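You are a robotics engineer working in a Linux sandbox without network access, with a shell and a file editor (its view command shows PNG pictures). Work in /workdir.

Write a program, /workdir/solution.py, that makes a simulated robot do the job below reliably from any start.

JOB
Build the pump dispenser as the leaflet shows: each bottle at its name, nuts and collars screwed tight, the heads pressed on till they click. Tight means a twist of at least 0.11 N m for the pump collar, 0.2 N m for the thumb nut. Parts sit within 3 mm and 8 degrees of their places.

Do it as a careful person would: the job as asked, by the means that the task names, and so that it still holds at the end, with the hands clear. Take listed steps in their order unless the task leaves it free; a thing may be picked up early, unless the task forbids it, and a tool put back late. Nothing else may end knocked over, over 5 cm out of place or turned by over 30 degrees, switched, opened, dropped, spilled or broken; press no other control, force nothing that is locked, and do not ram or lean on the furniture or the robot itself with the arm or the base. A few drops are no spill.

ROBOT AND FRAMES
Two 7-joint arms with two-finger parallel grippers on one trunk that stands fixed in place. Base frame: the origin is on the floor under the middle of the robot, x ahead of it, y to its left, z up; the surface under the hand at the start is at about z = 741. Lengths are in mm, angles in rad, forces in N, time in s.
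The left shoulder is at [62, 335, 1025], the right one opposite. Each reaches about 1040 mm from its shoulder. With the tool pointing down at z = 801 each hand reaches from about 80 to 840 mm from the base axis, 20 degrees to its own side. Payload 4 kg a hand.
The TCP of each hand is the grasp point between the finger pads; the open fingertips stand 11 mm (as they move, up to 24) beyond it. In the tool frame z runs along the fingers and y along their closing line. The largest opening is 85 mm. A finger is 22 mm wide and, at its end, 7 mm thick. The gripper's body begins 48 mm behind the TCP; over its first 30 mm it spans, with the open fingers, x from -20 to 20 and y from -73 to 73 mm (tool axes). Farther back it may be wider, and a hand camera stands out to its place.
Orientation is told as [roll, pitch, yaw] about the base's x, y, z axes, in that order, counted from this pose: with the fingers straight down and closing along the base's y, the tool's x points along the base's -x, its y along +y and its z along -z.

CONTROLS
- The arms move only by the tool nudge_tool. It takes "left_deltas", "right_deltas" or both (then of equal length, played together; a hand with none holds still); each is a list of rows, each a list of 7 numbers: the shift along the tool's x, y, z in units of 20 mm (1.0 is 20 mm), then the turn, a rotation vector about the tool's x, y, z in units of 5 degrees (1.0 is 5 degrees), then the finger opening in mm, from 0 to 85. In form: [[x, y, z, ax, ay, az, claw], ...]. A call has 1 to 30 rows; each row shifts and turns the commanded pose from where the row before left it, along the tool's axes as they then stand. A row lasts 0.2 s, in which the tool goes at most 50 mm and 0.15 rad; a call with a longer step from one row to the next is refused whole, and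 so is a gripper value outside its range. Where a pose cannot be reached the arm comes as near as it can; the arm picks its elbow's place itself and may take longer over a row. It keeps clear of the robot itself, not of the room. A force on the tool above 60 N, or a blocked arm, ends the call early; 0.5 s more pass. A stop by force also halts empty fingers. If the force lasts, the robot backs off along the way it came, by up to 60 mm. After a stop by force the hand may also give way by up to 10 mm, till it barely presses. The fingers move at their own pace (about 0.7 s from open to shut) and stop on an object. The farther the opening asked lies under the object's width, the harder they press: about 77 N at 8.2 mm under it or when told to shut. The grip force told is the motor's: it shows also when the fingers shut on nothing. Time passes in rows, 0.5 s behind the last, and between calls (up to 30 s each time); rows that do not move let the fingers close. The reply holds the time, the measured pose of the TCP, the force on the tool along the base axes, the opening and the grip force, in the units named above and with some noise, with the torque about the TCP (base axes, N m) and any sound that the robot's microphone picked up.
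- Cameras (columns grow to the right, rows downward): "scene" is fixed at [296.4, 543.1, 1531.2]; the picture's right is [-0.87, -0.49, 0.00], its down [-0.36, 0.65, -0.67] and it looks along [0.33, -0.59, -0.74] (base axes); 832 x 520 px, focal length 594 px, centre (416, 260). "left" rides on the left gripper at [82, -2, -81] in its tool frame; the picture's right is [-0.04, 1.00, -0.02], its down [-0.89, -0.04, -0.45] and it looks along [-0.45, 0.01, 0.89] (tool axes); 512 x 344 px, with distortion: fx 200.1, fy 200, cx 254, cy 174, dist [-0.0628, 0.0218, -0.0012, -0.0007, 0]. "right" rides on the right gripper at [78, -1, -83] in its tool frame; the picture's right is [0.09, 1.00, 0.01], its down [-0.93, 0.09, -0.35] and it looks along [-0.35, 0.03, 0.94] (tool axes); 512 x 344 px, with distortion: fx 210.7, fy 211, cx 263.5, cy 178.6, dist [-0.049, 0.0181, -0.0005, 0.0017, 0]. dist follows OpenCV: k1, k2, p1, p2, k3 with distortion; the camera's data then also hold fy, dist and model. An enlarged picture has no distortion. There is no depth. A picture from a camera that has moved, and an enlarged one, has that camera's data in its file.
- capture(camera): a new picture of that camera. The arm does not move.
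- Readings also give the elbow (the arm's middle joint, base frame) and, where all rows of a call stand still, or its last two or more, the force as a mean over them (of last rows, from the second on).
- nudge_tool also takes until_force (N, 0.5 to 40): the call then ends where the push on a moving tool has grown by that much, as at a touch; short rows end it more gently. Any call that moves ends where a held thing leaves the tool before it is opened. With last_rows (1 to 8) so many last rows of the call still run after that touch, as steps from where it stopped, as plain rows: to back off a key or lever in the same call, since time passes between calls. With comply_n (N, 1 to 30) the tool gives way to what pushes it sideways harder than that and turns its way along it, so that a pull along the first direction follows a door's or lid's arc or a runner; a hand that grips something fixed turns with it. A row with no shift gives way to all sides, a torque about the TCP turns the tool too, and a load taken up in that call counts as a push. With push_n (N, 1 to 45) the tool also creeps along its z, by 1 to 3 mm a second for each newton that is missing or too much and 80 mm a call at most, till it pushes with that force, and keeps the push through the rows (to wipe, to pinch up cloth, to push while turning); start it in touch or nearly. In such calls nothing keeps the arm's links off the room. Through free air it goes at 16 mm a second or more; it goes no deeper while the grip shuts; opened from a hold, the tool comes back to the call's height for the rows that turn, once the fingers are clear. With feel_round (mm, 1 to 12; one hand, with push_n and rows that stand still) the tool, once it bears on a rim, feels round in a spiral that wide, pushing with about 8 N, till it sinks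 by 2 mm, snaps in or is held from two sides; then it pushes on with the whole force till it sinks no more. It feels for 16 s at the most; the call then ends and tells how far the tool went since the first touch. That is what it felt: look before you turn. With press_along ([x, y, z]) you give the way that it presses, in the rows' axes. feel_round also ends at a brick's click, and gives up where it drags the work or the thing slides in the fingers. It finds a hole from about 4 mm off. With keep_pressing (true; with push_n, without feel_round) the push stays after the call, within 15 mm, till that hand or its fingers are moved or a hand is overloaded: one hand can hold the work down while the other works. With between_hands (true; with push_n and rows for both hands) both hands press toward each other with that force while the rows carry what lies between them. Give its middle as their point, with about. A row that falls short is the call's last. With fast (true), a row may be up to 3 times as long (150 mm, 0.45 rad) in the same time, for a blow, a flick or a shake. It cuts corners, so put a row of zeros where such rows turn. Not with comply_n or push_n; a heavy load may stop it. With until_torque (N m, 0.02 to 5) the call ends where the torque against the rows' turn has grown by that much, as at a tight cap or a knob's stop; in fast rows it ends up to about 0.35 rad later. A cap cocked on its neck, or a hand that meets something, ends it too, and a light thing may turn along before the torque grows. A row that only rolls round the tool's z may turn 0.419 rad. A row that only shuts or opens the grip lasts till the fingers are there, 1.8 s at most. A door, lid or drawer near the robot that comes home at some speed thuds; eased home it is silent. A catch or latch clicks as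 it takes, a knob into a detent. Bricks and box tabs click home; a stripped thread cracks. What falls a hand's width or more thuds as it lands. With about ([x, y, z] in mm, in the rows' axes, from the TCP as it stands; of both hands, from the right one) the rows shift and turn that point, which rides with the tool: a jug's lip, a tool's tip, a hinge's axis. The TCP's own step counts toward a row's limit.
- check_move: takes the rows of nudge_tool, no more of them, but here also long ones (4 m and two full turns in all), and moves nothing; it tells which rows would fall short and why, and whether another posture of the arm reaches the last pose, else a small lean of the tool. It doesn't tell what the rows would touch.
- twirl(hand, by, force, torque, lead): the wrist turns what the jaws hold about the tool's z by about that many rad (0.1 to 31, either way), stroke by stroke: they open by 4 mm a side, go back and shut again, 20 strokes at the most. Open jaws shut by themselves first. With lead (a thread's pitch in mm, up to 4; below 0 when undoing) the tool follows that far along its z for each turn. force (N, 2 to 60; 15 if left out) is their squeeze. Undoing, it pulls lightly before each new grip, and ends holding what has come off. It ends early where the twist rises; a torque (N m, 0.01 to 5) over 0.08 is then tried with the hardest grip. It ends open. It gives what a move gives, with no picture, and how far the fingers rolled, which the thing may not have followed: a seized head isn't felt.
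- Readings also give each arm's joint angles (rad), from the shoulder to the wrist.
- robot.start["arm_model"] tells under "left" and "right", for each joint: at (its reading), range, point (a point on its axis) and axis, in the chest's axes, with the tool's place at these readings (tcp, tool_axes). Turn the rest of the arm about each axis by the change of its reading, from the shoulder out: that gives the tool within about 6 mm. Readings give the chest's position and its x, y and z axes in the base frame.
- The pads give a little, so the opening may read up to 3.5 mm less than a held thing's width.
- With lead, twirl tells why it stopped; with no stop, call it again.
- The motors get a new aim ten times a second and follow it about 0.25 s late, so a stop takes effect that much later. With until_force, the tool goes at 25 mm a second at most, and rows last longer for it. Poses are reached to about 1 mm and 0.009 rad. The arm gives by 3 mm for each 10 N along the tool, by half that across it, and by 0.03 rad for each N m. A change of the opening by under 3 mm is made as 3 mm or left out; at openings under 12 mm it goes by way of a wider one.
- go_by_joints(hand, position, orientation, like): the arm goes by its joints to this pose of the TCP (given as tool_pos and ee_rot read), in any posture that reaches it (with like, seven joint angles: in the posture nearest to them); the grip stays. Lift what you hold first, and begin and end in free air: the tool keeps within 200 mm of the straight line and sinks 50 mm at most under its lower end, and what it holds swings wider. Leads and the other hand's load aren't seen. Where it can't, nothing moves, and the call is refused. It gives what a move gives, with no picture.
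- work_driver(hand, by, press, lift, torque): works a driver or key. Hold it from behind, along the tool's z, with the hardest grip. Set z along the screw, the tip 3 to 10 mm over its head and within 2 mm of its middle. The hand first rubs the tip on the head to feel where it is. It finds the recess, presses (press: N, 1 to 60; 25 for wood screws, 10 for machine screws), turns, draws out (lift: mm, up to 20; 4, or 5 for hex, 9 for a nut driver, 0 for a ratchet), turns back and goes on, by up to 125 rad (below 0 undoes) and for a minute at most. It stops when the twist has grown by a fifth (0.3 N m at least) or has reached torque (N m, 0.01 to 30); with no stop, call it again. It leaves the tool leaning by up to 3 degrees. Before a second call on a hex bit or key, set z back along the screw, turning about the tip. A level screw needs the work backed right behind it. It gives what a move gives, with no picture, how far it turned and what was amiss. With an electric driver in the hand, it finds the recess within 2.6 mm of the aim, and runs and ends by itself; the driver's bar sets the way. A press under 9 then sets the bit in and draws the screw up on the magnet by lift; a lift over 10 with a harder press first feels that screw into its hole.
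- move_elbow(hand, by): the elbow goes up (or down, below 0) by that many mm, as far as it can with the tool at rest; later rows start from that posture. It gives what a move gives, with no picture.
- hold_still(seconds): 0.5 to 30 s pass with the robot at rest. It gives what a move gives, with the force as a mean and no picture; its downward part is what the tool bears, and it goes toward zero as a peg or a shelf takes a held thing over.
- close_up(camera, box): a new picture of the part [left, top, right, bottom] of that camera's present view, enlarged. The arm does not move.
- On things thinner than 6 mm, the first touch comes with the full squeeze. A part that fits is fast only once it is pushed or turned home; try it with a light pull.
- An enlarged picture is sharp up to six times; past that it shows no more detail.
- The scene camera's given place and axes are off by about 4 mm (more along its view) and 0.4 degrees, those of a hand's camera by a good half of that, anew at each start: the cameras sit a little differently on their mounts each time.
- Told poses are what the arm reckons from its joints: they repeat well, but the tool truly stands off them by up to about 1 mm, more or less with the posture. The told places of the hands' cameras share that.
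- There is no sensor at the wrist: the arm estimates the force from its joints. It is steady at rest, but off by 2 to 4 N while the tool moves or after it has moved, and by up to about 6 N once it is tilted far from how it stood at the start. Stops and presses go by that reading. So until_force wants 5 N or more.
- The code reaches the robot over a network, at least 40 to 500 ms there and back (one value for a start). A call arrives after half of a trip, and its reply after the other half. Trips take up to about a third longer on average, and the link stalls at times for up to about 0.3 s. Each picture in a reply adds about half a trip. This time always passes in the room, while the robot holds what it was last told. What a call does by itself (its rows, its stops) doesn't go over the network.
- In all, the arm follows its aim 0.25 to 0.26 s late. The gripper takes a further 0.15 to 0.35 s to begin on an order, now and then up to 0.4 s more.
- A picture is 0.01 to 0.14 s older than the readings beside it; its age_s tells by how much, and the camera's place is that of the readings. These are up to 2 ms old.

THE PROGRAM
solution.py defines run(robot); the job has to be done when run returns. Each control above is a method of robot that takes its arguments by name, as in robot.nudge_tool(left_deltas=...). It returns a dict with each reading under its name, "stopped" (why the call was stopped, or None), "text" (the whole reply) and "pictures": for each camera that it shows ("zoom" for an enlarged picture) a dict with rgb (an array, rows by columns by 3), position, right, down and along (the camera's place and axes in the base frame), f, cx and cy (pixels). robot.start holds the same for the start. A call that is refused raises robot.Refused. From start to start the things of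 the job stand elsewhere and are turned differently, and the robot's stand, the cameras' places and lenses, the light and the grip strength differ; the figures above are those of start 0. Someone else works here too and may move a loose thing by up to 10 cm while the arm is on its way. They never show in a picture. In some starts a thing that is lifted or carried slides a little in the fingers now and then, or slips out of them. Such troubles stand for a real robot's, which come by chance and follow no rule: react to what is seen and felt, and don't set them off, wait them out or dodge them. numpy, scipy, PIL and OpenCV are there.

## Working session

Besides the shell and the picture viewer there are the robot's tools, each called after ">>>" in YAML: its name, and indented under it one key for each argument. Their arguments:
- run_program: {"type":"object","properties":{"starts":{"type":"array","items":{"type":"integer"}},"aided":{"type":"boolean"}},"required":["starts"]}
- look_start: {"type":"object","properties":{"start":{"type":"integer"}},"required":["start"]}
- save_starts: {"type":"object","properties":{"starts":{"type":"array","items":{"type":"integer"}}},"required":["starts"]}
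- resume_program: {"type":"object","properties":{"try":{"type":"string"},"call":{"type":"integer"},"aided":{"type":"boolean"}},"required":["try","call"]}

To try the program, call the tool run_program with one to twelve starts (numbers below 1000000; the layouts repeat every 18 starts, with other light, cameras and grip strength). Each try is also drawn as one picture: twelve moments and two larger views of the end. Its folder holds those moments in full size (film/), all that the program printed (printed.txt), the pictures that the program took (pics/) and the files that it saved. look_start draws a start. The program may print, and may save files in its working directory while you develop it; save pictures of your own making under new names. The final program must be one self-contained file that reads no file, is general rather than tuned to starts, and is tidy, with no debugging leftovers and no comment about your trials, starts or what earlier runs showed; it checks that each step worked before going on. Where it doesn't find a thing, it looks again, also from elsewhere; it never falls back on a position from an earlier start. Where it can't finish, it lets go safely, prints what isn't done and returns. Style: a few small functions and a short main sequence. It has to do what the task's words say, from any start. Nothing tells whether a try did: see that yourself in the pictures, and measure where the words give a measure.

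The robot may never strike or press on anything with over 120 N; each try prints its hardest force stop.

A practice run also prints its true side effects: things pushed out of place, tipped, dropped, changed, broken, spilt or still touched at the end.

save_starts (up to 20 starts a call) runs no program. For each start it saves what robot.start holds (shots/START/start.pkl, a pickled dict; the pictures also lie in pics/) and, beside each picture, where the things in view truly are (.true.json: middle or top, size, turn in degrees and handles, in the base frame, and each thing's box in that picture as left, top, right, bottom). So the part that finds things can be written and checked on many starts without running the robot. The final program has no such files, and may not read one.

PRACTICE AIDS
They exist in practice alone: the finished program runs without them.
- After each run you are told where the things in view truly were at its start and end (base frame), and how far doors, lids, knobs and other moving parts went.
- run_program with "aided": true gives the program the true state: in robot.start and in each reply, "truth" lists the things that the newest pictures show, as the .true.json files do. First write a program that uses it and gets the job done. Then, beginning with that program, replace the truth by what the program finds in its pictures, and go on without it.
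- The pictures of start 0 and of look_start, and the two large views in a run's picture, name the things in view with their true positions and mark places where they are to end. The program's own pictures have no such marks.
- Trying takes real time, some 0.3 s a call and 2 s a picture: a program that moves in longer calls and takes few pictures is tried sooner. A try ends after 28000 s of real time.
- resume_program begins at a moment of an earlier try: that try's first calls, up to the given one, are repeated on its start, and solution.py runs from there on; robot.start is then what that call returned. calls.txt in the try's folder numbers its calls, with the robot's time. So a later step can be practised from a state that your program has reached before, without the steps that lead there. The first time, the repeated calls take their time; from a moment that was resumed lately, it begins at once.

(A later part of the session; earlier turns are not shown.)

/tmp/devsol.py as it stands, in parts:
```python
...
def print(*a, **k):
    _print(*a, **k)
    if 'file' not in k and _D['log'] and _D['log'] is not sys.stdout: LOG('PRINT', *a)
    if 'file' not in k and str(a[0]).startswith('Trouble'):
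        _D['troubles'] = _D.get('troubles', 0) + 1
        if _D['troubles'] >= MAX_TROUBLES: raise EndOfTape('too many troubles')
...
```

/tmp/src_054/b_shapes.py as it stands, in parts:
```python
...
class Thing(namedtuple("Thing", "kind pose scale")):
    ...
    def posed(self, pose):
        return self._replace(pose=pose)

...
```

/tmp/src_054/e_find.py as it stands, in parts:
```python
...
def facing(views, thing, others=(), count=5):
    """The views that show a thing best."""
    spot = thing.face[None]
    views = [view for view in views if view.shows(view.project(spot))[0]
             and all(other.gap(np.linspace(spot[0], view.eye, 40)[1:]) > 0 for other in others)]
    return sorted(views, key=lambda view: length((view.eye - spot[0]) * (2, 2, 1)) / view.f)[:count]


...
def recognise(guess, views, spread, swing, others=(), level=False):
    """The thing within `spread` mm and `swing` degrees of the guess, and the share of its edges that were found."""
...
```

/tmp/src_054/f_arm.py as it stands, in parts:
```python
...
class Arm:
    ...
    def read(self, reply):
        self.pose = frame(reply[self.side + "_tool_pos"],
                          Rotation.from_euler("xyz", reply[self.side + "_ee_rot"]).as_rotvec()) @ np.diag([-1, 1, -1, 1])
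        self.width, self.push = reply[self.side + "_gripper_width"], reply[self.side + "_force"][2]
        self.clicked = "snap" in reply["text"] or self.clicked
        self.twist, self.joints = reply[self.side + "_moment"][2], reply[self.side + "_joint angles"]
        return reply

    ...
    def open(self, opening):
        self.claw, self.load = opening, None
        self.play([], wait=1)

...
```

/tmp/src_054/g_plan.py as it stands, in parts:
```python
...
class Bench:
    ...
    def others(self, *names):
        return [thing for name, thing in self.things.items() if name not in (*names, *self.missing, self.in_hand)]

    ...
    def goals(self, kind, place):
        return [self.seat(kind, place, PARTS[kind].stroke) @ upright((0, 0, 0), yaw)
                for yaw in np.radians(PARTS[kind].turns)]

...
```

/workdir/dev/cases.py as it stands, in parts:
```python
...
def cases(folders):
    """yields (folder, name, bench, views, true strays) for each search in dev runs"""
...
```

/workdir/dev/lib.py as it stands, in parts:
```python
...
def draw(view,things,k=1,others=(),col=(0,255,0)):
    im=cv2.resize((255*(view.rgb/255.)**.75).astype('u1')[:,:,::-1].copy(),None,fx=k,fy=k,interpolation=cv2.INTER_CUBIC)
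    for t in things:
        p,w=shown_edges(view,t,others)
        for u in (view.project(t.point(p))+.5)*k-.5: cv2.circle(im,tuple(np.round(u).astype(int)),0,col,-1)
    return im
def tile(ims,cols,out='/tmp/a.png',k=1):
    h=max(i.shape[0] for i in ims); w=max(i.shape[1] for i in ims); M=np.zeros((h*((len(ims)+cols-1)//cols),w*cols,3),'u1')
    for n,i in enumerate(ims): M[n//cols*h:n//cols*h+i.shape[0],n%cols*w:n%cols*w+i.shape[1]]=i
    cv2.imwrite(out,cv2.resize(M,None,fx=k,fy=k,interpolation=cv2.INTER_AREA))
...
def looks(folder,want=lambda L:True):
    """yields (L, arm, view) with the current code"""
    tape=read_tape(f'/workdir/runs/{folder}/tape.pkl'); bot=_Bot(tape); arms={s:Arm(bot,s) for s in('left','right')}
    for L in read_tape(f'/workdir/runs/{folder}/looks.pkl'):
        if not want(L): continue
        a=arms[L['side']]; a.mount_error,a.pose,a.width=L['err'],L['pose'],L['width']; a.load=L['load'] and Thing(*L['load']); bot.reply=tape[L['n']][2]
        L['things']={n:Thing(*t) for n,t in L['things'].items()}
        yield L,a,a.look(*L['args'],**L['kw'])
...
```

```bash
cd /workdir && cat src/b_shapes.py src/e_find.py
```

```text
# ---------------------------------------------------------------- shapes

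Prism = namedtuple("Prism", "x y half_x half_y corner low high")
# solids take up room; rims are level outlines, the plainest first; rods show contours
Shape = namedtuple("Shape", "solids rims rods")
Rod = namedtuple("Rod", "radius start end")


def disc(radius, low, high=None, x=0):
    return Prism(x, 0, radius, radius, radius, low, low if high is None else high)


def block(half_x, half_y, low, high=None, x=0, y=0, corner=0):
    return Prism(x, y, half_x, half_y, corner, low, low if high is None else high)


def post(radius, low, high, x=0, y=0):
    return Rod(radius, (x, y, low), (x, y, high))


POCKETS, POSTS = (-60, 0, 60), (-116, 116)
TAGS = [block(18.1, 5, 14, x=x, y=-34.2) for x in POCKETS]
COLUMNS = [(*piece, x) for x in POSTS for piece in ((6.5, 14, 108.5), (3, 108.5, 128.3))]
CRADLE = [block(5.5, 28.4, 0, 13, x=x) for x in (-88.7, 88.7)] + [block(83, 8.4, 0, 4.2)]
SHAPES = {
    "stand": Shape([block(135, 42.5, 0, 13), block(88.6, 24.6, 13, 28)] + [disc(*column) for column in COLUMNS],
                   TAGS + [block(135, 42.5, 13, corner=1)]
                   + [block(*size, x=x) for x in POCKETS for size in ((28.6, 24.6, 30), (23.6, 19.6, 28))]
                   + [disc(radius, z, x=x) for x in POSTS for radius, z in ((6.5, 108.5), (2, 129.3))],
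                   [post(*column) for column in COLUMNS]),
    "bottle": Shape([block(23, 19, 0, 93, corner=2.5), disc(11.7, 93, 119.2)],
                    [disc(8.7, 119.2), disc(11.7, 119.5)] + [block(22.7, 18.7, z, corner=2.5) for z in (93, 1)],
                    [post(2.5, 2, 91, x, y) for x in (-20.5, 20.5) for y in (-16.5, 16.5)] + [post(11.8, 95, 119)]),
    "bar": Shape([block(132, 19, 0, 8)],
                 [block(132, 19, z) for z in (8, 0)] + [disc(13, 8, x=x) for x in POCKETS]
                 + [disc(3.7, 8, x=x) for x in POSTS], []),
    "nut": Shape([disc(13.5, 4, 13.7), disc(7.8, 0, 4)],
                 [disc(13.1, 14), disc(3.75, 14), disc(13.4, 4), disc(7.8, 0), disc(4.2, 0)],
                 [post(13.5, 4, 13.5), post(7.8, 0, 4)]),
    "pump": Shape([disc(2.3, 0, 69), disc(8, 69, 96), disc(11.5, 96, 98.4), disc(6, 98, 118), disc(3.5, 118, 124.2)],
                  [disc(11.5, 98.4), disc(6, 118), disc(3.3, 124.4), disc(2.3, 0)],
                  [post(6, 99, 117.5), post(3.5, 118.5, 124), post(8, 69, 96), post(2.3, 0, 63)]),
    "collar": Shape([disc(16.5, 0, 20.6)], [disc(16.45, 20.6), disc(7.25, 21), disc(16.5, 0), disc(13, 0)],
                    [post(16.5, 0, 20)]),
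    "head": Shape([disc(11.4, 0, 14), disc(9.5, 14, 16), block(0.2, 12.5, 6, 13, y=-23), block(2.6, 9, 14, y=-20)],
                  [disc(9.5, 16), disc(11.4, 14), disc(11.4, 8.7), disc(11.4, 0), disc(5.4, 0)],
                  [Rod(2.4, (0, -11.5, 11.5), (0, -30, 11.5)), Rod(2.4, (0, -30, 11.5), (0, -34.5, 7.5)),
                   post(11.4, 0, 14)]),
    "cradle": Shape([piece._replace(half_x=piece.half_x + 3, half_y=piece.half_y + 2) for piece in CRADLE],
                    [piece._replace(low=piece.high) for piece in CRADLE], []),
    "rack": Shape([block(80, 19.5, 100, 109), block(80, 32, 0, 6)] + [block(5, 19.5, 6, 100, x=x) for x in (-75, 75)],
                  [], []),
    "leaflet": Shape([block(200, 150, -200, 0, y=150)], [], []),
    "twirl": Shape([disc(35, 0, 45), disc(76, 45, 100), disc(112, 95, 500)], [], []),
}
SHAPES["filled stand"] = SHAPES["stand"]._replace(
    rims=SHAPES["stand"].rims + [disc(radius, 133.3, x=x) for x in POCKETS for radius in (8.7, 11.7)])
SHAPES["pump top"] = SHAPES["pump"]._replace(rims=SHAPES["pump"].rims[:3], rods=SHAPES["pump"].rods[:2])
SHAPES["head top"] = SHAPES["head"]._replace(rims=SHAPES["head"].rims[:2], rods=SHAPES["head"].rods[:2])
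SHAPES["nozzle"] = SHAPES["head top"]._replace(rims=[])


@lru_cache(maxsize=None)
def outline(prism, spacing):
    """Points along a prism's lower outline, and the outward normals there."""
    points, normals = [], []
    core = np.array([prism.half_x, prism.half_y, 0]) - [prism.corner, prism.corner, 0]
    for quarter in range(4):
        out, along = np.round(upright((0, 0, 0), quarter * np.pi / 2)[:3, :2].T)
        count = int(np.ceil(abs(core @ along) / spacing))
        for t in (np.arange(count) * 2 + 1) / max(count, 1) - 1:
            points.append(core * (out + t * along))
            normals.append(out)
        count = int(np.ceil(np.sqrt(prism.corner) * 5 / spacing))
        for angle in (np.arange(count) + 0.5) / max(count, 1) * np.pi / 2:
            points.append(core * (out + along))
            normals.append(out * np.cos(angle) + along * np.sin(angle))
    normals = np.array(normals)
    return points + normals * prism.corner + [prism.x, prism.y, prism.low], normals


def contour(rod, eye, side):
    """Points along one side of a rod as it is seen from `eye`, and the rod's direction at each."""
    axis, sight = np.subtract(rod.end, rod.start), eye - rod.start
    count, way = int(length(axis) / 2.5) + 1, unit(axis)
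    across = np.cross(way, sight)
    near = min(rod.radius / (length(across) + 1e-9), 1)
    offset = rod.radius * (near * np.cross(unit(across), way) + side * np.sqrt(1 - near ** 2) * unit(across))
    count *= near < 1
    return rod.start + offset + np.outer((np.arange(count) + 0.5) / count, axis), np.tile(way, (count, 1))


@lru_cache(maxsize=None)
def skin(kind):
    """Points all round a shape."""
    return np.vstack([outline(solid, 3.0)[0] + (0, 0, z) for solid in SHAPES[kind].solids
                      for z in np.linspace(0, solid.high - solid.low, int(solid.high - solid.low) // 12 + 2)])


def distance_to(prisms, points):
    """Signed distance from points to the nearest of some prisms."""
    nearest = np.full(points.shape[:-1], np.inf)
    for p in prisms:
        x = abs(points[..., 0] - p.x) - p.half_x + p.corner
        y = abs(points[..., 1] - p.y) - p.half_y + p.corner
        z = abs(points[..., 2] - (p.low + p.high) / 2) - (p.high - p.low) / 2
        across = np.where((x > 0) & (y > 0), np.hypot(x, y), np.maximum(x, y)) - p.corner
        nearest = np.minimum(nearest, np.where((across > 0) & (z > 0), np.hypot(across, z), np.maximum(across, z)))
    return nearest


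class Thing(namedtuple("Thing", "kind pose scale")):
    """A shape at a pose. All parts of one kit share their scale."""

    @property
    def at(self):
        return self.pose[:3, 3]

    @property
    def yaw(self):
        return heading(self.pose[:, 0])

    @property
    def middle(self):
        return self.point((0, 0, skin(self.kind)[:, 2].max() / 2))

    @property
    def face(self):
        return self.point((0, 0, SHAPES[self.kind].rims[0].low)) if self.stands else self.middle

    @property
    def surface(self):
        return self.point(skin(self.kind))

    @property
    def bottom(self):
        return self.surface[:, 2].min()

    @property
    def span(self):
        return np.ptp(self.surface[:, :2], axis=0).max()

    @property
    def lean(self):
        return np.arccos(np.clip(self.pose[2, 2], -1, 1))

    @property
    def stands(self):
        return self.lean < 0.5

    def posed(self, pose):
        return self._replace(pose=pose)

    def turned(self, yaw):
        return self.posed(upright(self.middle, yaw) @ shifted(self.pose, -self.middle))

    def point(self, local):
        return apply(self.pose, np.multiply(local, self.scale))

    def distance(self, points):
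        local = (points - self.at) @ self.pose[:3, :3] / self.scale
        return distance_to(SHAPES[self.kind].solids, local) * self.scale

    def gap(self, points, limit=30.0):
        """For each row of points the distance of the nearest, or `limit` if that is less."""
        local = (points - self.at) @ self.pose[:3, :3] / self.scale
        near = ((local > skin(self.kind).min(0) - limit) & (local < skin(self.kind).max(0) + limit)).all(-1)
        gaps = np.full(near.shape, float(limit))
        gaps[near] = distance_to(SHAPES[self.kind].solids, local[near]) * self.scale
        return gaps.min(-1, initial=limit)

    def edges(self, eye, others=()):
        """Points on the edges that can be seen from `eye` and the edges' directions, in the shape's frame."""
        shape, eye_here = SHAPES[self.kind], apply(inverse(self.pose), eye) / self.scale
        lines = [(points, np.cross((0, 0, 1), normals)) for rim in shape.rims for points, normals in [outline(rim, 2.0)]]
        lines += [contour(rod, eye_here, side) for rod in shape.rods for side in (1, -1)]
        points, ways = map(np.vstack, zip(*lines))
        spots = self.point(points)
        sight = spots[:, None] + unit(eye - spots)[:, None] * (np.arange(1, 24)[:, None] ** 1.6 * 0.8)
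        seen = self.distance(sight).min(1) > -0.3
        for other in others:
            seen &= other.gap(sight[:, 1:], 1) > 0.5
        return points[seen], ways[seen]


def fingertip(opening):
    """How far the fingertips stand beyond the TCP."""
    return np.sqrt(57.15 ** 2 - (opening / 2 - 6) ** 2) - 33


def hand_boxes(opening):
    """The hand as boxes in the tool frame, by two opposite corners. Its camera sees the first five."""
    tip, gap = fingertip(opening), opening / 2
    finger = [((-11, gap, tip - 42), (11, gap + 8, tip)), ((-15, gap - 2, tip - 72), (15, gap + 30, tip - 40))]
    body = [((-20, -73, -100), (20, 73, -48)), ((-42, -44, -340), (42, 44, -92)), ((-58, -21, -120), (-30, 21, -78)),
            ((64, -24, -118), (108, 24, -74)), ((40, -46, -170), (76, 46, -135))]
    return np.array(finger + [np.multiply(box, (1, -1, 1)) for box in finger] + body)


SHAPES["hand"] = Shape([block(*abs(b - a)[:2] / 2, a[2], b[2], *(a + b)[:2] / 2) for a, b in hand_boxes(0)], [], [])


@lru_cache(maxsize=None)
def hand_points(opening):
    """Points all round the hand in the tool frame, with a margin that grows away from the fingertips."""
    points = []
    for box in hand_boxes(opening):
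        spacing, margin = (np.interp(box[1, 2], (-90, -20, 0), values) for values in ((18, 11, 5), (6, 1, 0)))
        low, high = box.min(0) - margin, box.max(0) + margin
        grid = np.array(list(itertools.product(*(np.linspace(a, b, int((b - a) / spacing) + 2)
                                                 for a, b in zip(low, high)))))
        points.append(grid[((grid == low) | (grid == high)).any(1)])
    return np.vstack(points)


# ---------------------------------------------------------------- the kit

# places, seat: where the part ends on the stand; stroke: how far above that it rests before it is screwed or
# pressed; entry: how far above that it is free; width: where the fingers hold it; floor, ceiling: how far they may
# reach from its top and from its bottom; turns: the yaws, in degrees, that it may end with; base: the part that it
# goes onto; rests: lean and spin, in degrees, of the ways in which it can lie on the table
Part = namedtuple("Part", "places seat stroke entry width floor ceiling turns base rests")
ANY = tuple(range(0, 360, 15))
PARTS = {
    "bottle": Part(POCKETS, 14, 0, 16, 23.6, 98, 132, (0, 180), None, ((0, 0), (90, 0), (90, 90))),
    "bar": Part((0,), 108.5, 0, 25.5, 38, 0.5, 7.5, (0, 180), None, ((0, 0),)),
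    "nut": Part(POSTS, 116.5, 6.3, 6.5, 27, 2, 12.5, ANY, None, ((0, 0), (90, 0), (180, 0))),
    "pump": Part(POCKETS, 37, 0, 97, 12, 101.5, 132, ANY, "bottle", ((84.7, 0),)),
    "collar": Part(POCKETS, 117.5, 10.2, 34.3, 33, 6, 18, ANY, "pump", ((0, 0), (90, 0), (180, 0))),
    "head": Part(POCKETS, 152.6, 6.6, 3, 22.8, 2, 14.5, (0,), "collar", ((0, 0), (85, 15), (85, 165), (180, 0))),
}
STEPS = [(f"{kind} {number}", kind, place) for kind, part in PARTS.items() for number, place in enumerate(part.places, 1)]
# the nozzle of a lying head bars the grips that would stand it up fully; from these rests it tips the rest of the way
NEARLY_UPRIGHT = {"head": ((20, 30), (20, 150))}
PITCHES = {"nut": 1.0, "collar": 3.0}
# N m, for each grip on a thread: always more than it needs, with a margin that shrinks in case the pads slip
TWISTS = (0.35, 0.35, 0.3, 0.3, 0.27, 0.25)


def width_of(thing):
    return round(PARTS[thing.kind].width * thing.scale)


def grip_on(thing, side, tilt, shallow=0.0):
    """The tool's pose in the frame of a part that it holds."""
    part, corner = PARTS[thing.kind], 11 * abs(np.sin(tilt))
    height = part.floor * thing.scale + corner if np.cos(tilt) > -0.1 else part.ceiling * thing.scale - corner
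    tip = apply(upright((0, 0, 0), side), (6 * np.sin(tilt), 0, height))
    return hand_pose(tip, side, tilt) @ frame((0, 0, -fingertip(width_of(thing)) - shallow))


@lru_cache(maxsize=None)
def all_grips(kind, scale):
    """The grips on a part in which nothing else of it is in the fingers' way, and how shallow they are."""
    thing = Thing(kind, np.eye(4), scale)
    ways = np.array(list(itertools.product(np.radians(ANY), np.radians(np.arange(-180, 180, 7.5)), (0, 2, 4))))
    ways = ways[(ways[:, 2] < 4) | (abs(np.cos(ways[:, 1])) > 0.75)]
    grips = np.array([grip_on(thing, *way) for way in ways])
    x, y, z = ((thing.surface - grips[:, None, :3, 3]) @ grips[:, :3, :3]).T
    free = ~((abs(x) < 12.5) & (abs(y) > width_of(thing) / 2 + 0.5) & (z < fingertip(width_of(thing)))).any(0)
    return grips[free], ways[free, 2]


def at_rest(thing, rest, spot, yaw=0.0):
    """The thing as it lies with a lean and a spin, its middle over a spot and its top towards `yaw`."""
    lean, spin = np.radians(rest)
    thing = thing.posed(upright((0, 0, 0), yaw) @ frame(turn=(0, lean, 0)) @ upright((0, 0, 0), spin))
    return thing.posed(shifted(thing.pose, spot - np.r_[thing.middle[:2], thing.bottom]))


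# ---------------------------------------------------------------- finding things

GRAIN = 2.0
AREA = np.mgrid[250:1000:GRAIN, -640:640:GRAIN, 0:1][:, :, :, 0].transpose(1, 2, 0)
FIXED = (0.1, 0.1, 0, 0, 0, 0, 0)
ROUND = ("nut", "pump", "collar")


def seen_from_above(view, z):
    """The picture laid on the level z, how good a view it gives of each spot, and where its edges count."""
    spots = AREA + (0, 0, z)
    pixels = view.project(spots)
    shown = cv2.erode(view.shows(pixels).astype(np.uint8), np.ones((5, 5)))
    weight = shown * np.maximum(unit(view.eye - spots)[..., 2], 0) ** 4
    return sample(view.tone, pixels), weight.astype(np.float32), view.tells(pixels)


def table_height(views):
    """The level on which the grain of the table agrees best between the views."""
    def agreement(z):
        grains = []
        for view in views:
            tone, weight, _ = seen_from_above(view, z)
            grain = tone[..., 1] - cv2.blur(tone[..., 1], (9, 9))
            grains.append(grain * weight * (cv2.blur(abs(grain), (11, 11)) < 0.15))
        return (np.sum(grains, 0) ** 2).sum() / np.square(grains).sum()

    rough = max(np.arange(717, 766, 6), key=agreement)
    return float(max(rough + np.arange(-3, 4, 1.5), key=agreement))


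def edge_field(tone):
    """The direction of edges as a doubled angle, of length 1 where they are clear."""
    x, y = (cv2.Sobel(tone, cv2.CV_32F, *order, scale=1 / 8) for order in ((1, 0), (0, 1)))
    xx, yy, xy = (x * x).sum(2), (y * y).sum(2), (x * y).sum(2)
    return np.dstack([xx - yy, 2 * xy]) / (xx + yy + 0.15)[..., None]


def doubled(normals):
    return np.stack([normals[:, 0] ** 2 - normals[:, 1] ** 2, 2 * normals[:, 0] * normals[:, 1]], 1)


def peaks(scores, least, apart):
    """Yields the spots and cells of the area that score best, the best first."""
    while scores.max() > least:
        cell = np.unravel_index(scores.argmax(), scores.shape)
        yield AREA[cell], cell
        cv2.circle(scores, (int(cell[1]), int(cell[0])), int(apart / GRAIN), -1, -1)


def sightings(samples, views):
    """Yields the samples, which lie at one spot, shifted to where the views suggest; the likeliest first."""
    first = samples[0]
    points, ways = first.edges(first.middle + (0, 0, 1000))
    heights = first.point(points)[:, 2]
    level = heights[0] if first.lean < 0.1 else np.sort(heights)[len(heights) // 2]
    points, ways = points[abs(heights - level) < 6], ways[abs(heights - level) < 6]
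    layers = [seen_from_above(view, level) for view in views]
    field = sum(edge_field(tone) * (weight * tells)[..., None] for tone, weight, tells in layers)
    field /= sum(weight for _, weight, _ in layers)[..., None] + 0.05
    best, which = np.full(field.shape[:2], -1.0), np.zeros(field.shape[:2], int)
    for number, thing in enumerate(samples):
        cells = np.round((thing.point(points) - thing.middle)[:, :2] / GRAIN).astype(int)
        normals = unit((ways @ thing.pose[:2, :3].T) * (1, -1))
        half = abs(cells).max(0)
        stencil = np.zeros((*(2 * half + 1), 2), np.float32)
        np.add.at(stencil, tuple((cells + half).T), doubled(normals) / len(cells))
        score = sum(cv2.filter2D(field[..., i], -1, stencil[..., i], borderType=cv2.BORDER_CONSTANT) for i in (0, 1))
        which[score > best] = number
        best = np.maximum(best, score)
    for spot, cell in peaks(best, 0.05, 16):
        thing = samples[which[cell]]
        yield thing.posed(shifted(thing.pose, spot - thing.middle * (1, 1, 0)))


def clutter(views, table, known):
    """For each spot on the table, how much there is to see round it, apart from the known things."""
    layers = [seen_from_above(view.without(known, wholly=True), table + 8) for view in views]
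    slopes = sum(length(np.dstack(np.gradient(tone, axis=(0, 1)))) * weight for tone, weight, _ in layers)
    return cv2.GaussianBlur(slopes / (sum(weight for _, weight, _ in layers) + 0.1), (0, 0), 4)


def facing(views, thing, others=(), count=5):
    """The views that show a thing best."""
    spot = thing.face[None]
    views = [view for view in views if view.shows(view.project(spot))[0]
             and all(other.gap(np.linspace(spot[0], view.eye, 40)[1:]) > 0 for other in others)]
    return sorted(views, key=lambda view: length((view.eye - spot[0]) * (2, 2, 1)) / view.f)[:count]


def best_guess(guesses, shifts, views, others=()):
    """Of the guesses, each with all the shifts, the one that lies best on the views' edges."""
    scores = np.zeros((len(guesses), len(shifts)))
    counts = np.full((len(guesses), 1), 10.0)
    for view in views:
        blur = max(0.3, 0.5 * float(view.f / length(view.eye - guesses[0].at)))
        field = edge_field(cv2.GaussianBlur(view.tone, (0, 0), blur) * max(1, blur)) * view.telling[..., None]
        for number, guess in enumerate(guesses):
            points, ways = shown_edges(view, guess, others)
            if len(points):
                normals = edge_normals(view, guess, points, ways)[1]
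                found = sample(field, view.project(guess.point(points) + shifts[:, None]))
                scores[number] += (found * doubled(normals)).sum((1, 2))
                counts[number] += len(points)
    number, shift = np.unravel_index((scores / counts).argmax(), scores.shape)
    return guesses[number].posed(shifted(guesses[number].pose, shifts[shift]))


def recognise(guess, views, spread, swing, others=(), level=False):
    """The thing within `spread` mm and `swing` degrees of the guess, and the share of its edges that were found."""
    sights = np.vstack([guess.at] + [np.linspace(guess.at, view.eye, 30) for view in views])
    others = [other for other in others if other.gap(sights, 200) < guess.span / 2 + 40]
    leans = abs(guess.pose[2, 2]) < 0.999
    turns, may_slope = leans or guess.kind not in ROUND, (leans or guess.span > 80) and not level
    step = 200 / guess.span
    yaws = np.radians(step * np.arange(-int(swing / step), swing / step)) if turns else [0]
    shifts = np.mgrid[-spread:spread + 1:2, -spread:spread + 1:2, 0:1].reshape(3, -1).T
    thing = best_guess([guess.turned(yaw) for yaw in yaws], shifts, views, others)
    may_rise = may_slope and (len(views) > 1 or guess.span > 80)
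    return fit(thing, views, (4, 4, 4 * may_rise, 4 * may_slope, 4 * may_slope, 6 * turns, 0), 2.5, others)


def evidence(thing, rival, views, others):
    """How many more than by chance are found of those edges of a thing that a rival does not share."""
    total = 0.0
    for view in (view.without([rival]) for view in views):
        points, ways = shown_edges(view, thing, others)
        own = view.tells(view.project(thing.point(points))) if len(points) else []
        if any(own):
            total += len(match_edges(view, thing, points[own], ways[own], 0.7)[0]) - 0.5 * sum(own)
    return total


def right_way_up(guess, views, others):
    """The thing near a guess, as it is or turned over, whichever the views bear out."""
    if (180, 0) not in PARTS[guess.kind].rests:
        return guess
    twin = guess.posed(frame(guess.middle, np.pi * guess.pose[:3, 1]) @ shifted(guess.pose, -guess.middle))
    one, other = (recognise(thing, views, 2, 12, others, level=True)[0] for thing in (guess, twin))
    return one if evidence(one, other, views, others) >= evidence(other, one, views, others) else other


def clearance(thing, others):
    return min(other.gap(thing.surface) for other in others)


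def with_lean(guess, views, others):
    """The thing near a guess, leaning on another if it fits clearly better that way, and the share of its edges.

    Those of its edges that could as well be the others' count half.
    """
    views = facing(views, guess, others)
    thing, share = recognise(right_way_up(guess, views, others), views, 2, 12, others)
    if clearance(thing, others) < 6:
        pivot, shifts = frame(thing.face), np.mgrid[-6:7:2, -6:7:2, -6:10:3].reshape(3, -1).T
        guesses = [thing.posed(pivot @ frame(turn=0.17 * unit(np.array([x, y, 0]))) @ inverse(pivot) @ thing.pose)
                   for x in (-1, 0, 1) for y in (-1, 0, 1)]
        tipped = best_of(recognise(best_guess([guess], shifts, views), views, 2, 12, others) for guess in guesses)
        thing, share = tipped if tipped[1] > share + 0.08 else (thing, share)
    rivals = [other for other in others if other.kind != "rack" or thing.face[2] < other.surface[:, 2].max()]
    return thing, (share + fit(thing, [view.without(rivals) for view in views], FIXED, 0.7, others)[1]) / 2


def likeness_beside(thing, views, others):
    """How well a thing would fit next to itself, as it does if it is only a stretch of some long edge."""
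    ways = unit(thing.pose[:3, :3].T * (1, 1, 0))[abs(thing.pose[2, :3]) < 0.7] * 0.7 * thing.span
    views = facing(views, thing, others)
    return max(fit(thing.posed(shifted(thing.pose, way)), views, (1, 1, 0, 0, 0, 2, 0), 1, others)[1]
               for way in (*ways, *-ways))


def overlap(one, other):
    """Whether the middle of one thing lies in, over or under the other."""
    plumb = np.outer(np.arange(-100, 100, 3), (0, 0, 1))
    return min(other.gap(one.middle + plumb), one.gap(other.middle + plumb)) < 2


def find(sample, views, count, others, possible=None, level=False):
    """Up to `count` likely things that lie as the sample does, clear of the others or else where it is `possible`."""
    on_end, step = abs(sample.pose[2, 2]) > 0.9, 400 / sample.span
    full = {"head": 360, "stand": 360, "bar": 180, "cradle": 180}.get(sample.kind.split()[0], 1) if on_end else 360
    possible = possible or (lambda guess: not any(overlap(guess, other) for other in others))
    guesses = sightings([sample.turned(yaw) for yaw in np.radians(np.arange(0, full, step))], views)
    guesses = (guess for guess in itertools.islice(guesses, count ** 2)
               if possible(guess) and len(facing(views, guess, others)) > 1)
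    spread, swing = 2 if on_end else 14, 180 if sample.span < 80 else 4
    return [recognise(guess, facing(views, guess, others), spread, swing, others, level)
            for guess in itertools.islice(guesses, count)]


def best_of(pairs):
    return max(pairs, key=lambda pair: pair[1], default=(None, 0.0))


def find_stand(views):
    """The stand, whose foot and size also give the table's height and the kit's scale."""
    level = table_height(views)
    guess = next(sightings([Thing("stand", upright((0, 0, level), yaw), scale) for scale in np.arange(0.9, 1.11, 0.025)
                            for yaw in np.radians(np.arange(-160, -19, 2))], views))
    return fit(guess, facing(views, guess, count=10), (4, 4, 3, 0, 0, 3, 3), 4)


def find_leaflet(points):
    """The leaflet is the plane that holds most of the marked points above the table."""
    corners = points[np.random.default_rng(0).permuted(np.tile(np.arange(len(points)), (300, 1)), axis=1)[:, :3]]
    normals = unit(np.cross(corners[:, 1] - corners[:, 0], corners[:, 2] - corners[:, 0]) + 1e-6)
    on_plane = abs(((points - corners[:, :1]) * normals[:, None]).sum(2)) < 3
    points = points[on_plane[on_plane.sum(1).argmax()]]
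    normal = np.linalg.svd(points - points.mean(0), full_matrices=False)[2][2]
    normal *= np.sign(normal[2])
    pose = upright(points.mean(0), heading(normal) + np.pi / 2) @ frame(turn=(np.arccos(normal[2]), 0, 0))
    flat = np.array(sorted(apply(inverse(pose), points).tolist()))
    patches = np.split(flat, np.flatnonzero(np.diff(flat[:, 0]) > 35) + 1)
    low, high = np.percentile(np.vstack([patch for patch in patches if len(patch) > len(flat) / 30]), (0.3, 99.7), 0)
    return Thing("leaflet", pose @ frame(((low[0] + high[0]) / 2, low[1] - 20, 0)), (high[0] - low[0] + 70) / 400)


def colour(views, spots):
    """The usual tone of some spots in the views."""
    tones = [sample(view.tone, pixels)[view.shows(pixels)] for view in views for pixels in [view.project(spots)]]
    return np.median(np.vstack(tones), 0)
```

```bash
cd /workdir && cat src/d_fit.py; sed -n 1,110p src/g_plan.py; cat dev/cases.py; cat dev/lib.py
```

```text
# ---------------------------------------------------------------- fitting shapes to edges

def edge_normals(view, thing, points, ways):
    """Pixels of edge points, the edges' normals in the picture, and the size of a pixel there."""
    spots = thing.point(points)
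    pixels = view.project(spots)
    along = unit(view.project(thing.point(points + 0.1 * ways)) - pixels)
    return pixels, along[:, ::-1] * (1, -1), abs((spots - view.eye) @ view.pose[:3, 2]) / view.f


def match_edges(view, thing, points, ways, reach):
    """The edge points that have an edge of the picture within `reach` mm: points, pixels, normals, tolerances."""
    pixels, normals, grain = edge_normals(view, thing, points, ways)
    span = min(max(reach / np.median(grain), 1.5), 40)
    steps = np.arange(-span - 1, span + 1.1, 0.5)
    line = pixels[:, None] + steps[:, None] * normals[:, None]
    slopes = [sample(view.tone, line + 0.75 * way[:, None]) - sample(view.tone, line - 0.75 * way[:, None])
              for way in (normals, normals[:, ::-1] * (1, -1))]
    across, along = length(slopes[0]), length(slopes[1])
    before, here, after = across[:, :-2], across[:, 1:-1], across[:, 2:]
    peak = (here > before) & (here >= after) & (here > 0.25) & (here > 2 * along[:, 1:-1])
    merit = (peak & view.tells(line[:, 1:-1])) * here / (here + 1) * np.exp(-1.5 * (steps[1:-1] / span) ** 2)
    rows = np.flatnonzero(merit.max(1) > 0)
    best = merit[rows].argmax(1)
    a, b, c = before[rows, best], here[rows, best], after[rows, best]
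    found = pixels[rows] + normals[rows] * (steps[best + 1] + 0.25 * (a - c) / (a - 2 * b + c))[:, None]
    return points[rows], found, normals[rows], np.hypot(0.3, reach / 6 / grain[rows])


def edge_misfit(view, thing, matches):
    points, found, normals, tolerance = matches
    return ((view.project(thing.point(points)) - found) * normals).sum(1) / tolerance


def improve(misfit, x, trust):
    """A few robust Gauss-Newton steps on unknowns that are expected to be about 1 in size."""
    miss = misfit(x)
    slope = np.transpose([(misfit(x + step) - miss) / 0.01 for step in np.eye(len(x)) * 0.01])
    change = np.zeros(len(x))
    for _ in range(4):
        weighted = slope.T * trust / (1 + (miss + slope @ change) ** 2 / 2)
        change = -np.linalg.solve(weighted @ slope + np.eye(len(x)), weighted @ miss + x)
    return x + change


def shown_edges(view, thing, others):
    points, ways = thing.edges(view.eye, others)
    shown = view.shows(view.project(thing.point(points))) if len(points) else []
    return points[shown], ways[shown]


def fit(thing, views, freedom, reach=3.0, others=(), axes=None):
    """Moves a thing onto the edges in the views. Gives it and the share of its edges that were found.

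    `freedom` tells how far it may be off: in mm along and in degrees about the `axes`, and in percent of its size.
    """
    axes = upright(thing.middle) if axes is None else axes
    freedom = np.diag(freedom)[:, np.flatnonzero(freedom)]

    def varied(x):
        shift, turn, growth = np.split(freedom @ x, (3, 6))
        pose = axes @ frame(shift, np.radians(turn)) @ inverse(axes) @ thing.pose
        return Thing(thing.kind, pose, thing.scale * (1 + growth[0] / 100))

    def misfit(x):
        moved = varied(x)
        return np.concatenate([edge_misfit(view, moved, match) for view, match in matches])

    x = np.zeros(freedom.shape[1])
    for reaches in np.geomspace(reach, 0.7, 6).reshape(2, 3):
        edges = [(view, *shown_edges(view, varied(x), others)) for view in views]
        edges = [edge for edge in edges if len(edge[1]) > 12]
        for reach in reaches:
            matches = [(view, match_edges(view, varied(x), points, ways, reach)) for view, points, ways in edges]
            if sum(len(match[0]) for _, match in matches) < 10:
                return thing, 0.0
            x = improve(misfit, x, 0.2)
    return varied(x), (abs(misfit(x)) < 2.5).sum() / sum(len(edge[1]) for edge in edges)


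# ---------------------------------------------------------------- planning

SPARE = 16  # how much wider than a part the fingers open
Plan = namedtuple("Plan", "arm grip goal")


class Bench:
    """What is known of the room: the arms, the table, the things by name, and the seats of the fitted ones."""

    def __init__(self, robot):
        self.robot, self.arms = robot, [Arm(robot, side) for side in ("left", "right")]
        self.things, self.seats, self.missing, self.failed = {}, {}, set(), []
        self.table, self.scale, self.bar_rest, self.clutter, self.in_hand = 760.0, 1.0, None, None, None

    def others(self, *names):
        return [thing for name, thing in self.things.items() if name not in (*names, *self.missing, self.in_hand)]

    @property
    def anchor(self):
        """The name of what shows best where the stand is."""
        return "bar 1" if "bar 1" in self.seats else "stand"

    def seat(self, kind, place, above=0.0):
        return self.things["stand"].pose @ frame(np.multiply((place, 0, PARTS[kind].seat + above), self.scale))

    def goals(self, kind, place):
        return [self.seat(kind, place, PARTS[kind].stroke) @ upright((0, 0, 0), yaw)
                for yaw in np.radians(PARTS[kind].turns)]

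    def found(self, name, thing):
        self.things[name] = thing
        self.missing.discard(name)

    def fitted(self, name, thing):
        self.things[name], self.seats[name] = thing, inverse(self.things["stand"].pose) @ thing.pose

    def move_stand(self, pose):
        pose = upright((*pose[:2, 3], self.table), heading(pose[:, 0]))
        for name, seat in [("stand", np.eye(4)), *self.seats.items()]:
            self.things[name] = self.things[name].posed(pose @ seat)

    def gaps(self, poses, points, others, floor=0.0):
        """For each tool pose, how far the points that ride with the tool keep from the things and the table."""
        points = points @ np.transpose(poses, (0, 2, 1))[:, :3, :3] + np.array(poses)[:, None, :3, 3]
        return np.min([points[..., 2].min(1) - self.table - floor] + [thing.gap(points) for thing in others], 0)


def cheapest(options, costs, extra):
    """The option whose cost and extra cost are least together, or None."""
    best, least = None, np.inf
    for number in np.argsort(costs):
        if costs[number] >= least - 0.2:
            break
        cost = costs[number] + extra(options[number])
        if cost < least:
            best, least = options[number], cost
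    return best


def crowding(bench, pose, opening, others):
    """How tight it is for the hand to come down to a pose: 0 with room to spare, infinite if it would touch."""
    gap = bench.gaps([raised(pose, z) for z in (0, 15, 40)], hand_points(opening), others).min()
    if gap < 0.4 or bench.gaps([raised(pose, z) for z in range(55, 140, 15)], hand_points(opening), others).min() < 4:
        return np.inf
    repeats = sum(length(apply(inverse(pose) @ tried, (40, 0, 0)) - (40, 0, 0)) < 25 for tried in bench.failed)
    return (max(7 - gap, 0) / 4) ** 2 + 1.5 * repeats


def easiest(bench, choices, opening, others):
    """Of some pairs of an arm and a pose, the best to work in."""
    choice = cheapest(choices, [arm.strain(pose) for arm, pose in choices],
                      lambda choice: crowding(bench, choice[1], opening, others))
    if choice is None:
        raise Trouble("no hand can get there")
    return choice


def direct_plan(bench, thing, goals, others):
    """The best arm, grip and goal to take a thing to one of the goals in one go, or None."""
    (grips, shallow), opening = all_grips(thing.kind, thing.scale), width_of(thing) + SPARE
    poses = np.array([thing.pose, *goals])[:, None] @ grips
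    tilts = np.arccos(np.clip(-poses[..., 2, 2], -1, 1))
    lowest = np.einsum("...i,bci->...bci", poses[..., 2, :3], hand_boxes(opening)).min(-2).sum(-1).min(-1)
    awkward = (tilts / 0.6) ** 2 + (np.maximum(tilts - 0.9, 0) / 0.12) ** 2
    awkward[(lowest + poses[..., 2, 3] < bench.table) | (tilts > 1.2) | (abs(poses[..., 2, 1]) > 0.55)] = np.inf
    lifted = raised(poses, PARTS[thing.kind].entry + 15)
    strains = np.array([(arm.strain(poses) + arm.strain(lifted) + awkward) / 2 for arm in bench.arms])
    costs = strains[:, :1] + strains[:, 1:] + shallow / 2
    options = np.argwhere(np.isfinite(costs))
    tight = lru_cache(None)(lambda where, grip: crowding(bench, poses[where, grip], opening, others))

    def extra(option):
        at_start = tight(0, option[2])
        return at_start if np.isinf(at_start) else at_start + tight(option[1] + 1, option[2])

    best = cheapest(options, costs[tuple(options.T)], extra)
    return None if best is None else Plan(bench.arms[best[0]], grips[best[2]], goals[best[1]])


def free_spot(bench, others):
    """A clear spot on the table, within easy reach of both arms."""
    spots = np.mgrid[420:620:10, -260:260:10, 0:1].reshape(3, -1).T + (0, 0, bench.table)
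    room = np.min([thing.gap(spots[:, None] + (0, 0, 5), 90) for thing in others], 0)
    room = np.minimum(room, length(spots - bench.bar_rest) - 80)
    return spots[(room - 0.2 * length(spots[:, :2] - (520, 0))).argmax()]


def plan_for(bench, name, goals):
    """How to take a thing to one of the goals or, if no grip allows that, to a better rest on the table first."""
    thing, others = bench.things[name], bench.others(name)
exec(open('/workdir/dev/lib.py').read())
def cases(folders):
    """yields (folder, name, bench, views, true strays) for each search in dev runs"""
    for d in folders.split():
        log=open(f'/workdir/runs/{d}/log.txt').read().split('\n'); Ls=read_tape(f'/workdir/runs/{d}/looks.pkl'); done=set()
        for l in log:
            if 'TRACK_DOWN' not in l: continue
            n=int(l.split()[0]); name=' '.join(l.split()[3:5]); wide=[L['n'] for L in Ls if not L['args'] and L['n']<=n][-18:]
            if wide[-1] in done: continue
            done.add(wide[-1]); X=list(looks(d,lambda L:L['n'] in wide)); L=X[-1][0]; views=[v for _,_,v in X]; b=Bench(X[0][1].robot)
            b.things,b.missing,b.seats,b.table=L['things'],L['missing'],L['seats'],L['table']; b.scale=b.things['stand'].scale
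            b.bar_rest=[x for x in Ls if 'bar 1' in x['things'] and 'bar 1' not in x['missing']][0]['things']['bar 1'][1][:3,3]
            find_anchor(b,views); find_cradle(b,views); T={(t['name'],*t['centre']):t for x in X for t in x[0]['truth']}
            true=[t for t in T.values() if not any(length(o.middle[:2]-t['centre'][:2])<16 for o in b.others()) and max(t['size'])<300 and 'rack' not in t['name']]
            b.n=n; yield d,name,b,views,true
import glob,pickle,time,sys
for _f in sorted(glob.glob('/workdir/src/*.py')): exec(compile(open(_f).read(),_f,'exec'))
np.set_printoptions(precision=2,suppress=True,linewidth=200)
def draw(view,things,k=1,others=(),col=(0,255,0)):
    im=cv2.resize((255*(view.rgb/255.)**.75).astype('u1')[:,:,::-1].copy(),None,fx=k,fy=k,interpolation=cv2.INTER_CUBIC)
    for t in things:
        p,w=shown_edges(view,t,others)
        for u in (view.project(t.point(p))+.5)*k-.5: cv2.circle(im,tuple(np.round(u).astype(int)),0,col,-1)
    return im
def tile(ims,cols,out='/tmp/a.png',k=1):
    h=max(i.shape[0] for i in ims); w=max(i.shape[1] for i in ims); M=np.zeros((h*((len(ims)+cols-1)//cols),w*cols,3),'u1')
    for n,i in enumerate(ims): M[n//cols*h:n//cols*h+i.shape[0],n%cols*w:n%cols*w+i.shape[1]]=i
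    cv2.imwrite(out,cv2.resize(M,None,fx=k,fy=k,interpolation=cv2.INTER_AREA))
def mkview(c,e=np.eye(4)):
    v=View(c,e)
    for lo,hi in hand_boxes(c['width'])[:5]:
        m=np.sign(hi-lo)*3; v.hide(apply(c['tool'],list(itertools.product(*zip(lo-m,hi+m)))))
    return v
sys.path.insert(0,'/workdir/dev'); from tr import truth
NAMES={'stand':'stand','bottle':'bottle','bar':'bar','nut':'nut','pump':'dip','collar':'collar','head':'head','rack':'rack'}
def true_things(T):
    k=[t for t in T if 'stand' in t['name']][0]['size'][0]/270; out=[]
    for t in T:
        kind=[a for a,b in NAMES.items() if b in t['name']][0]
        p=upright([*t['centre'][:2],t['centre'][2]-t['size'][2]/2],np.radians(t['yaw']))
        if kind=='head': p=p@frame((0,12.25*k,0))
        out.append(Thing(kind,p,k))
    return out
from tape import read_tape
class _Bot:
    def __init__(s,tape): s.start=tape[0][2]; s.reply=None
    def close_up(s,**k): return s.reply
    capture=close_up
def looks(folder,want=lambda L:True):
    """yields (L, arm, view) with the current code"""
    tape=read_tape(f'/workdir/runs/{folder}/tape.pkl'); bot=_Bot(tape); arms={s:Arm(bot,s) for s in('left','right')}
    for L in read_tape(f'/workdir/runs/{folder}/looks.pkl'):
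        if not want(L): continue
        a=arms[L['side']]; a.mount_error,a.pose,a.width=L['err'],L['pose'],L['width']; a.load=L['load'] and Thing(*L['load']); bot.reply=tape[L['n']][2]
        L['things']={n:Thing(*t) for n,t in L['things'].items()}
        yield L,a,a.look(*L['args'],**L['kw'])
import json,os
class PicBot:
    """views of a run from its pics folder (no tape needed)"""
    def __init__(s,folder):
        s.dir=f'/workdir/runs/{folder}'; n=folder.split('start')[1]
        if os.path.exists(s.dir+'/tape.pkl'): s.start=pickle.load(open(s.dir+'/tape.pkl','rb'))[2]
        else: s.start=pickle.load(open(f'/workdir/shots/{n}/start.pkl','rb'))
        s.files=sorted((f for f in glob.glob(s.dir+'/pics/*.png') if '/000_' not in f),key=lambda f:int(f.split('/')[-1].split('_')[0]))
        s.wide=[f for f in s.files if 'zoom' not in f]; s.bench=Bench(s)
    def pic(s,f): return dict(json.load(open(f[:-3]+'json')),rgb=cv2.imread(f)[:,:,::-1].copy())
    def capture(s,camera): return {'pictures':{camera:s.p}}
    def view(s,f,side=None,width=85):
        a=s.bench.arms[(side or f.split('_')[-1][:-4])=='right']; s.p=s.pic(f); a.pose=View(s.p,a).told@inverse(a.mount); a.width=width
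        return a.look()
```

```bash
cd /workdir && cat > /tmp/c1.py <<'E'
exec(open('/workdir/dev/cases.py').read())
ims=[]
for f in ('054_start1000','054_start1015','054_start1019'):
  for d,name,b,views,true in cases(f):
    if 'bar' not in name: continue
    print(d,name,b.n,b.missing,list(b.seats))
    X=list(looks(d,lambda L:abs(L['n']-b.n)<8))
    T={t['name']+str(t['centre']):t for x in X for t in x[0]['truth']}
    for t in T.values():
        if any(k in t['name'] for k in('bar','stand','bottle')): print('  ',t['name'],t['centre'],t['size'],t['yaw'])
    st=b.things['stand']; print(' stand',st.at,np.degrees(st.yaw),st.scale)
    g=b.things[name].posed(b.goals('bar',0)[0]); others=b.others()
    fv=facing(views,g,others); print(' goal',g.middle,'facing',len(fv))
    fv2=facing(views,g); r,s=recognise(g,fv2,14,30,others); print(' rec',r.middle,np.degrees(r.lean),s)
    ims+=[draw(v,[r],1,others) for v in fv2[:3]]
    break
tile(ims,3)
E
python3 /tmp/c1.py
```

```text
054_start1000 bar 1 175 {'bar 1'} ['bottle 1', 'bottle 2', 'bottle 3']
   dispenser stand [682.0, -33.0, 797.0] [254.0, 80.0, 122.0] -87.0
   shampoo refill bottle [680.0, 23.0, 806.0] [43.0, 36.0, 113.0] -87.0
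   conditioner refill bottle [682.0, -33.0, 806.0] [43.0, 36.0, 113.0] -87.0
   body wash refill bottle [685.0, -90.0, 806.0] [43.0, 36.0, 113.0] -87.0
   locking bar [682.0, -33.0, 843.0] [248.0, 36.0, 8.0] 93.0
 stand [682.2 -33.2 736.1] -87.16032645887486 0.9423720870524142
 goal [682.2 -33.2 842.2] facing 0
 rec [681.9 -33.4 843.3] 1.4125827979912804 0.8087895142636854
054_start1015 bar 1 299 {'bar 1'} ['bottle 1', 'bottle 2', 'bottle 3']
   dispenser stand [662.0, -75.0, 797.0] [259.0, 82.0, 124.0] -86.0
   shampoo refill bottle [658.0, -17.0, 806.0] [44.0, 36.0, 115.0] 93.0
   conditioner refill bottle [662.0, -75.0, 806.0] [44.0, 36.0, 115.0] 94.0
   body wash refill bottle [665.0, -132.0, 806.0] [44.0, 36.0, 115.0] 93.0
   locking bar [662.0, -76.0, 844.0] [254.0, 36.0, 8.0] 93.0
 stand [661.3 -75.3 736.9] -86.23922011460202 0.9594621766257635
 goal [661.3 -75.3 844.8] facing 0
 rec [661.1 -76.3 845.3] 0.4795124196679338 0.7752
054_start1019 bar 1 300 {'bar 1'} ['bottle 1', 'bottle 2', 'bottle 3']
   dispenser stand [677.0, 48.0, 804.0] [287.0, 90.0, 137.0] -100.0
   shampoo refill bottle [687.0, 110.0, 814.0] [49.0, 40.0, 127.0] 80.0
   conditioner refill bottle [677.0, 48.0, 814.0] [49.0, 40.0, 127.0] 80.0
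   body wash refill bottle [666.0, -15.0, 814.0] [49.0, 40.0, 127.0] -100.0
   locking bar [676.0, 49.0, 856.0] [280.0, 40.0, 8.0] -100.0
 stand [676.6  47.7 734.6] -99.74374523997672 1.063455719459251
 goal [676.6  47.7 854.2] facing 0
 rec [676.   48.9 855.5] 1.045347804998353 0.8377635197066912
```

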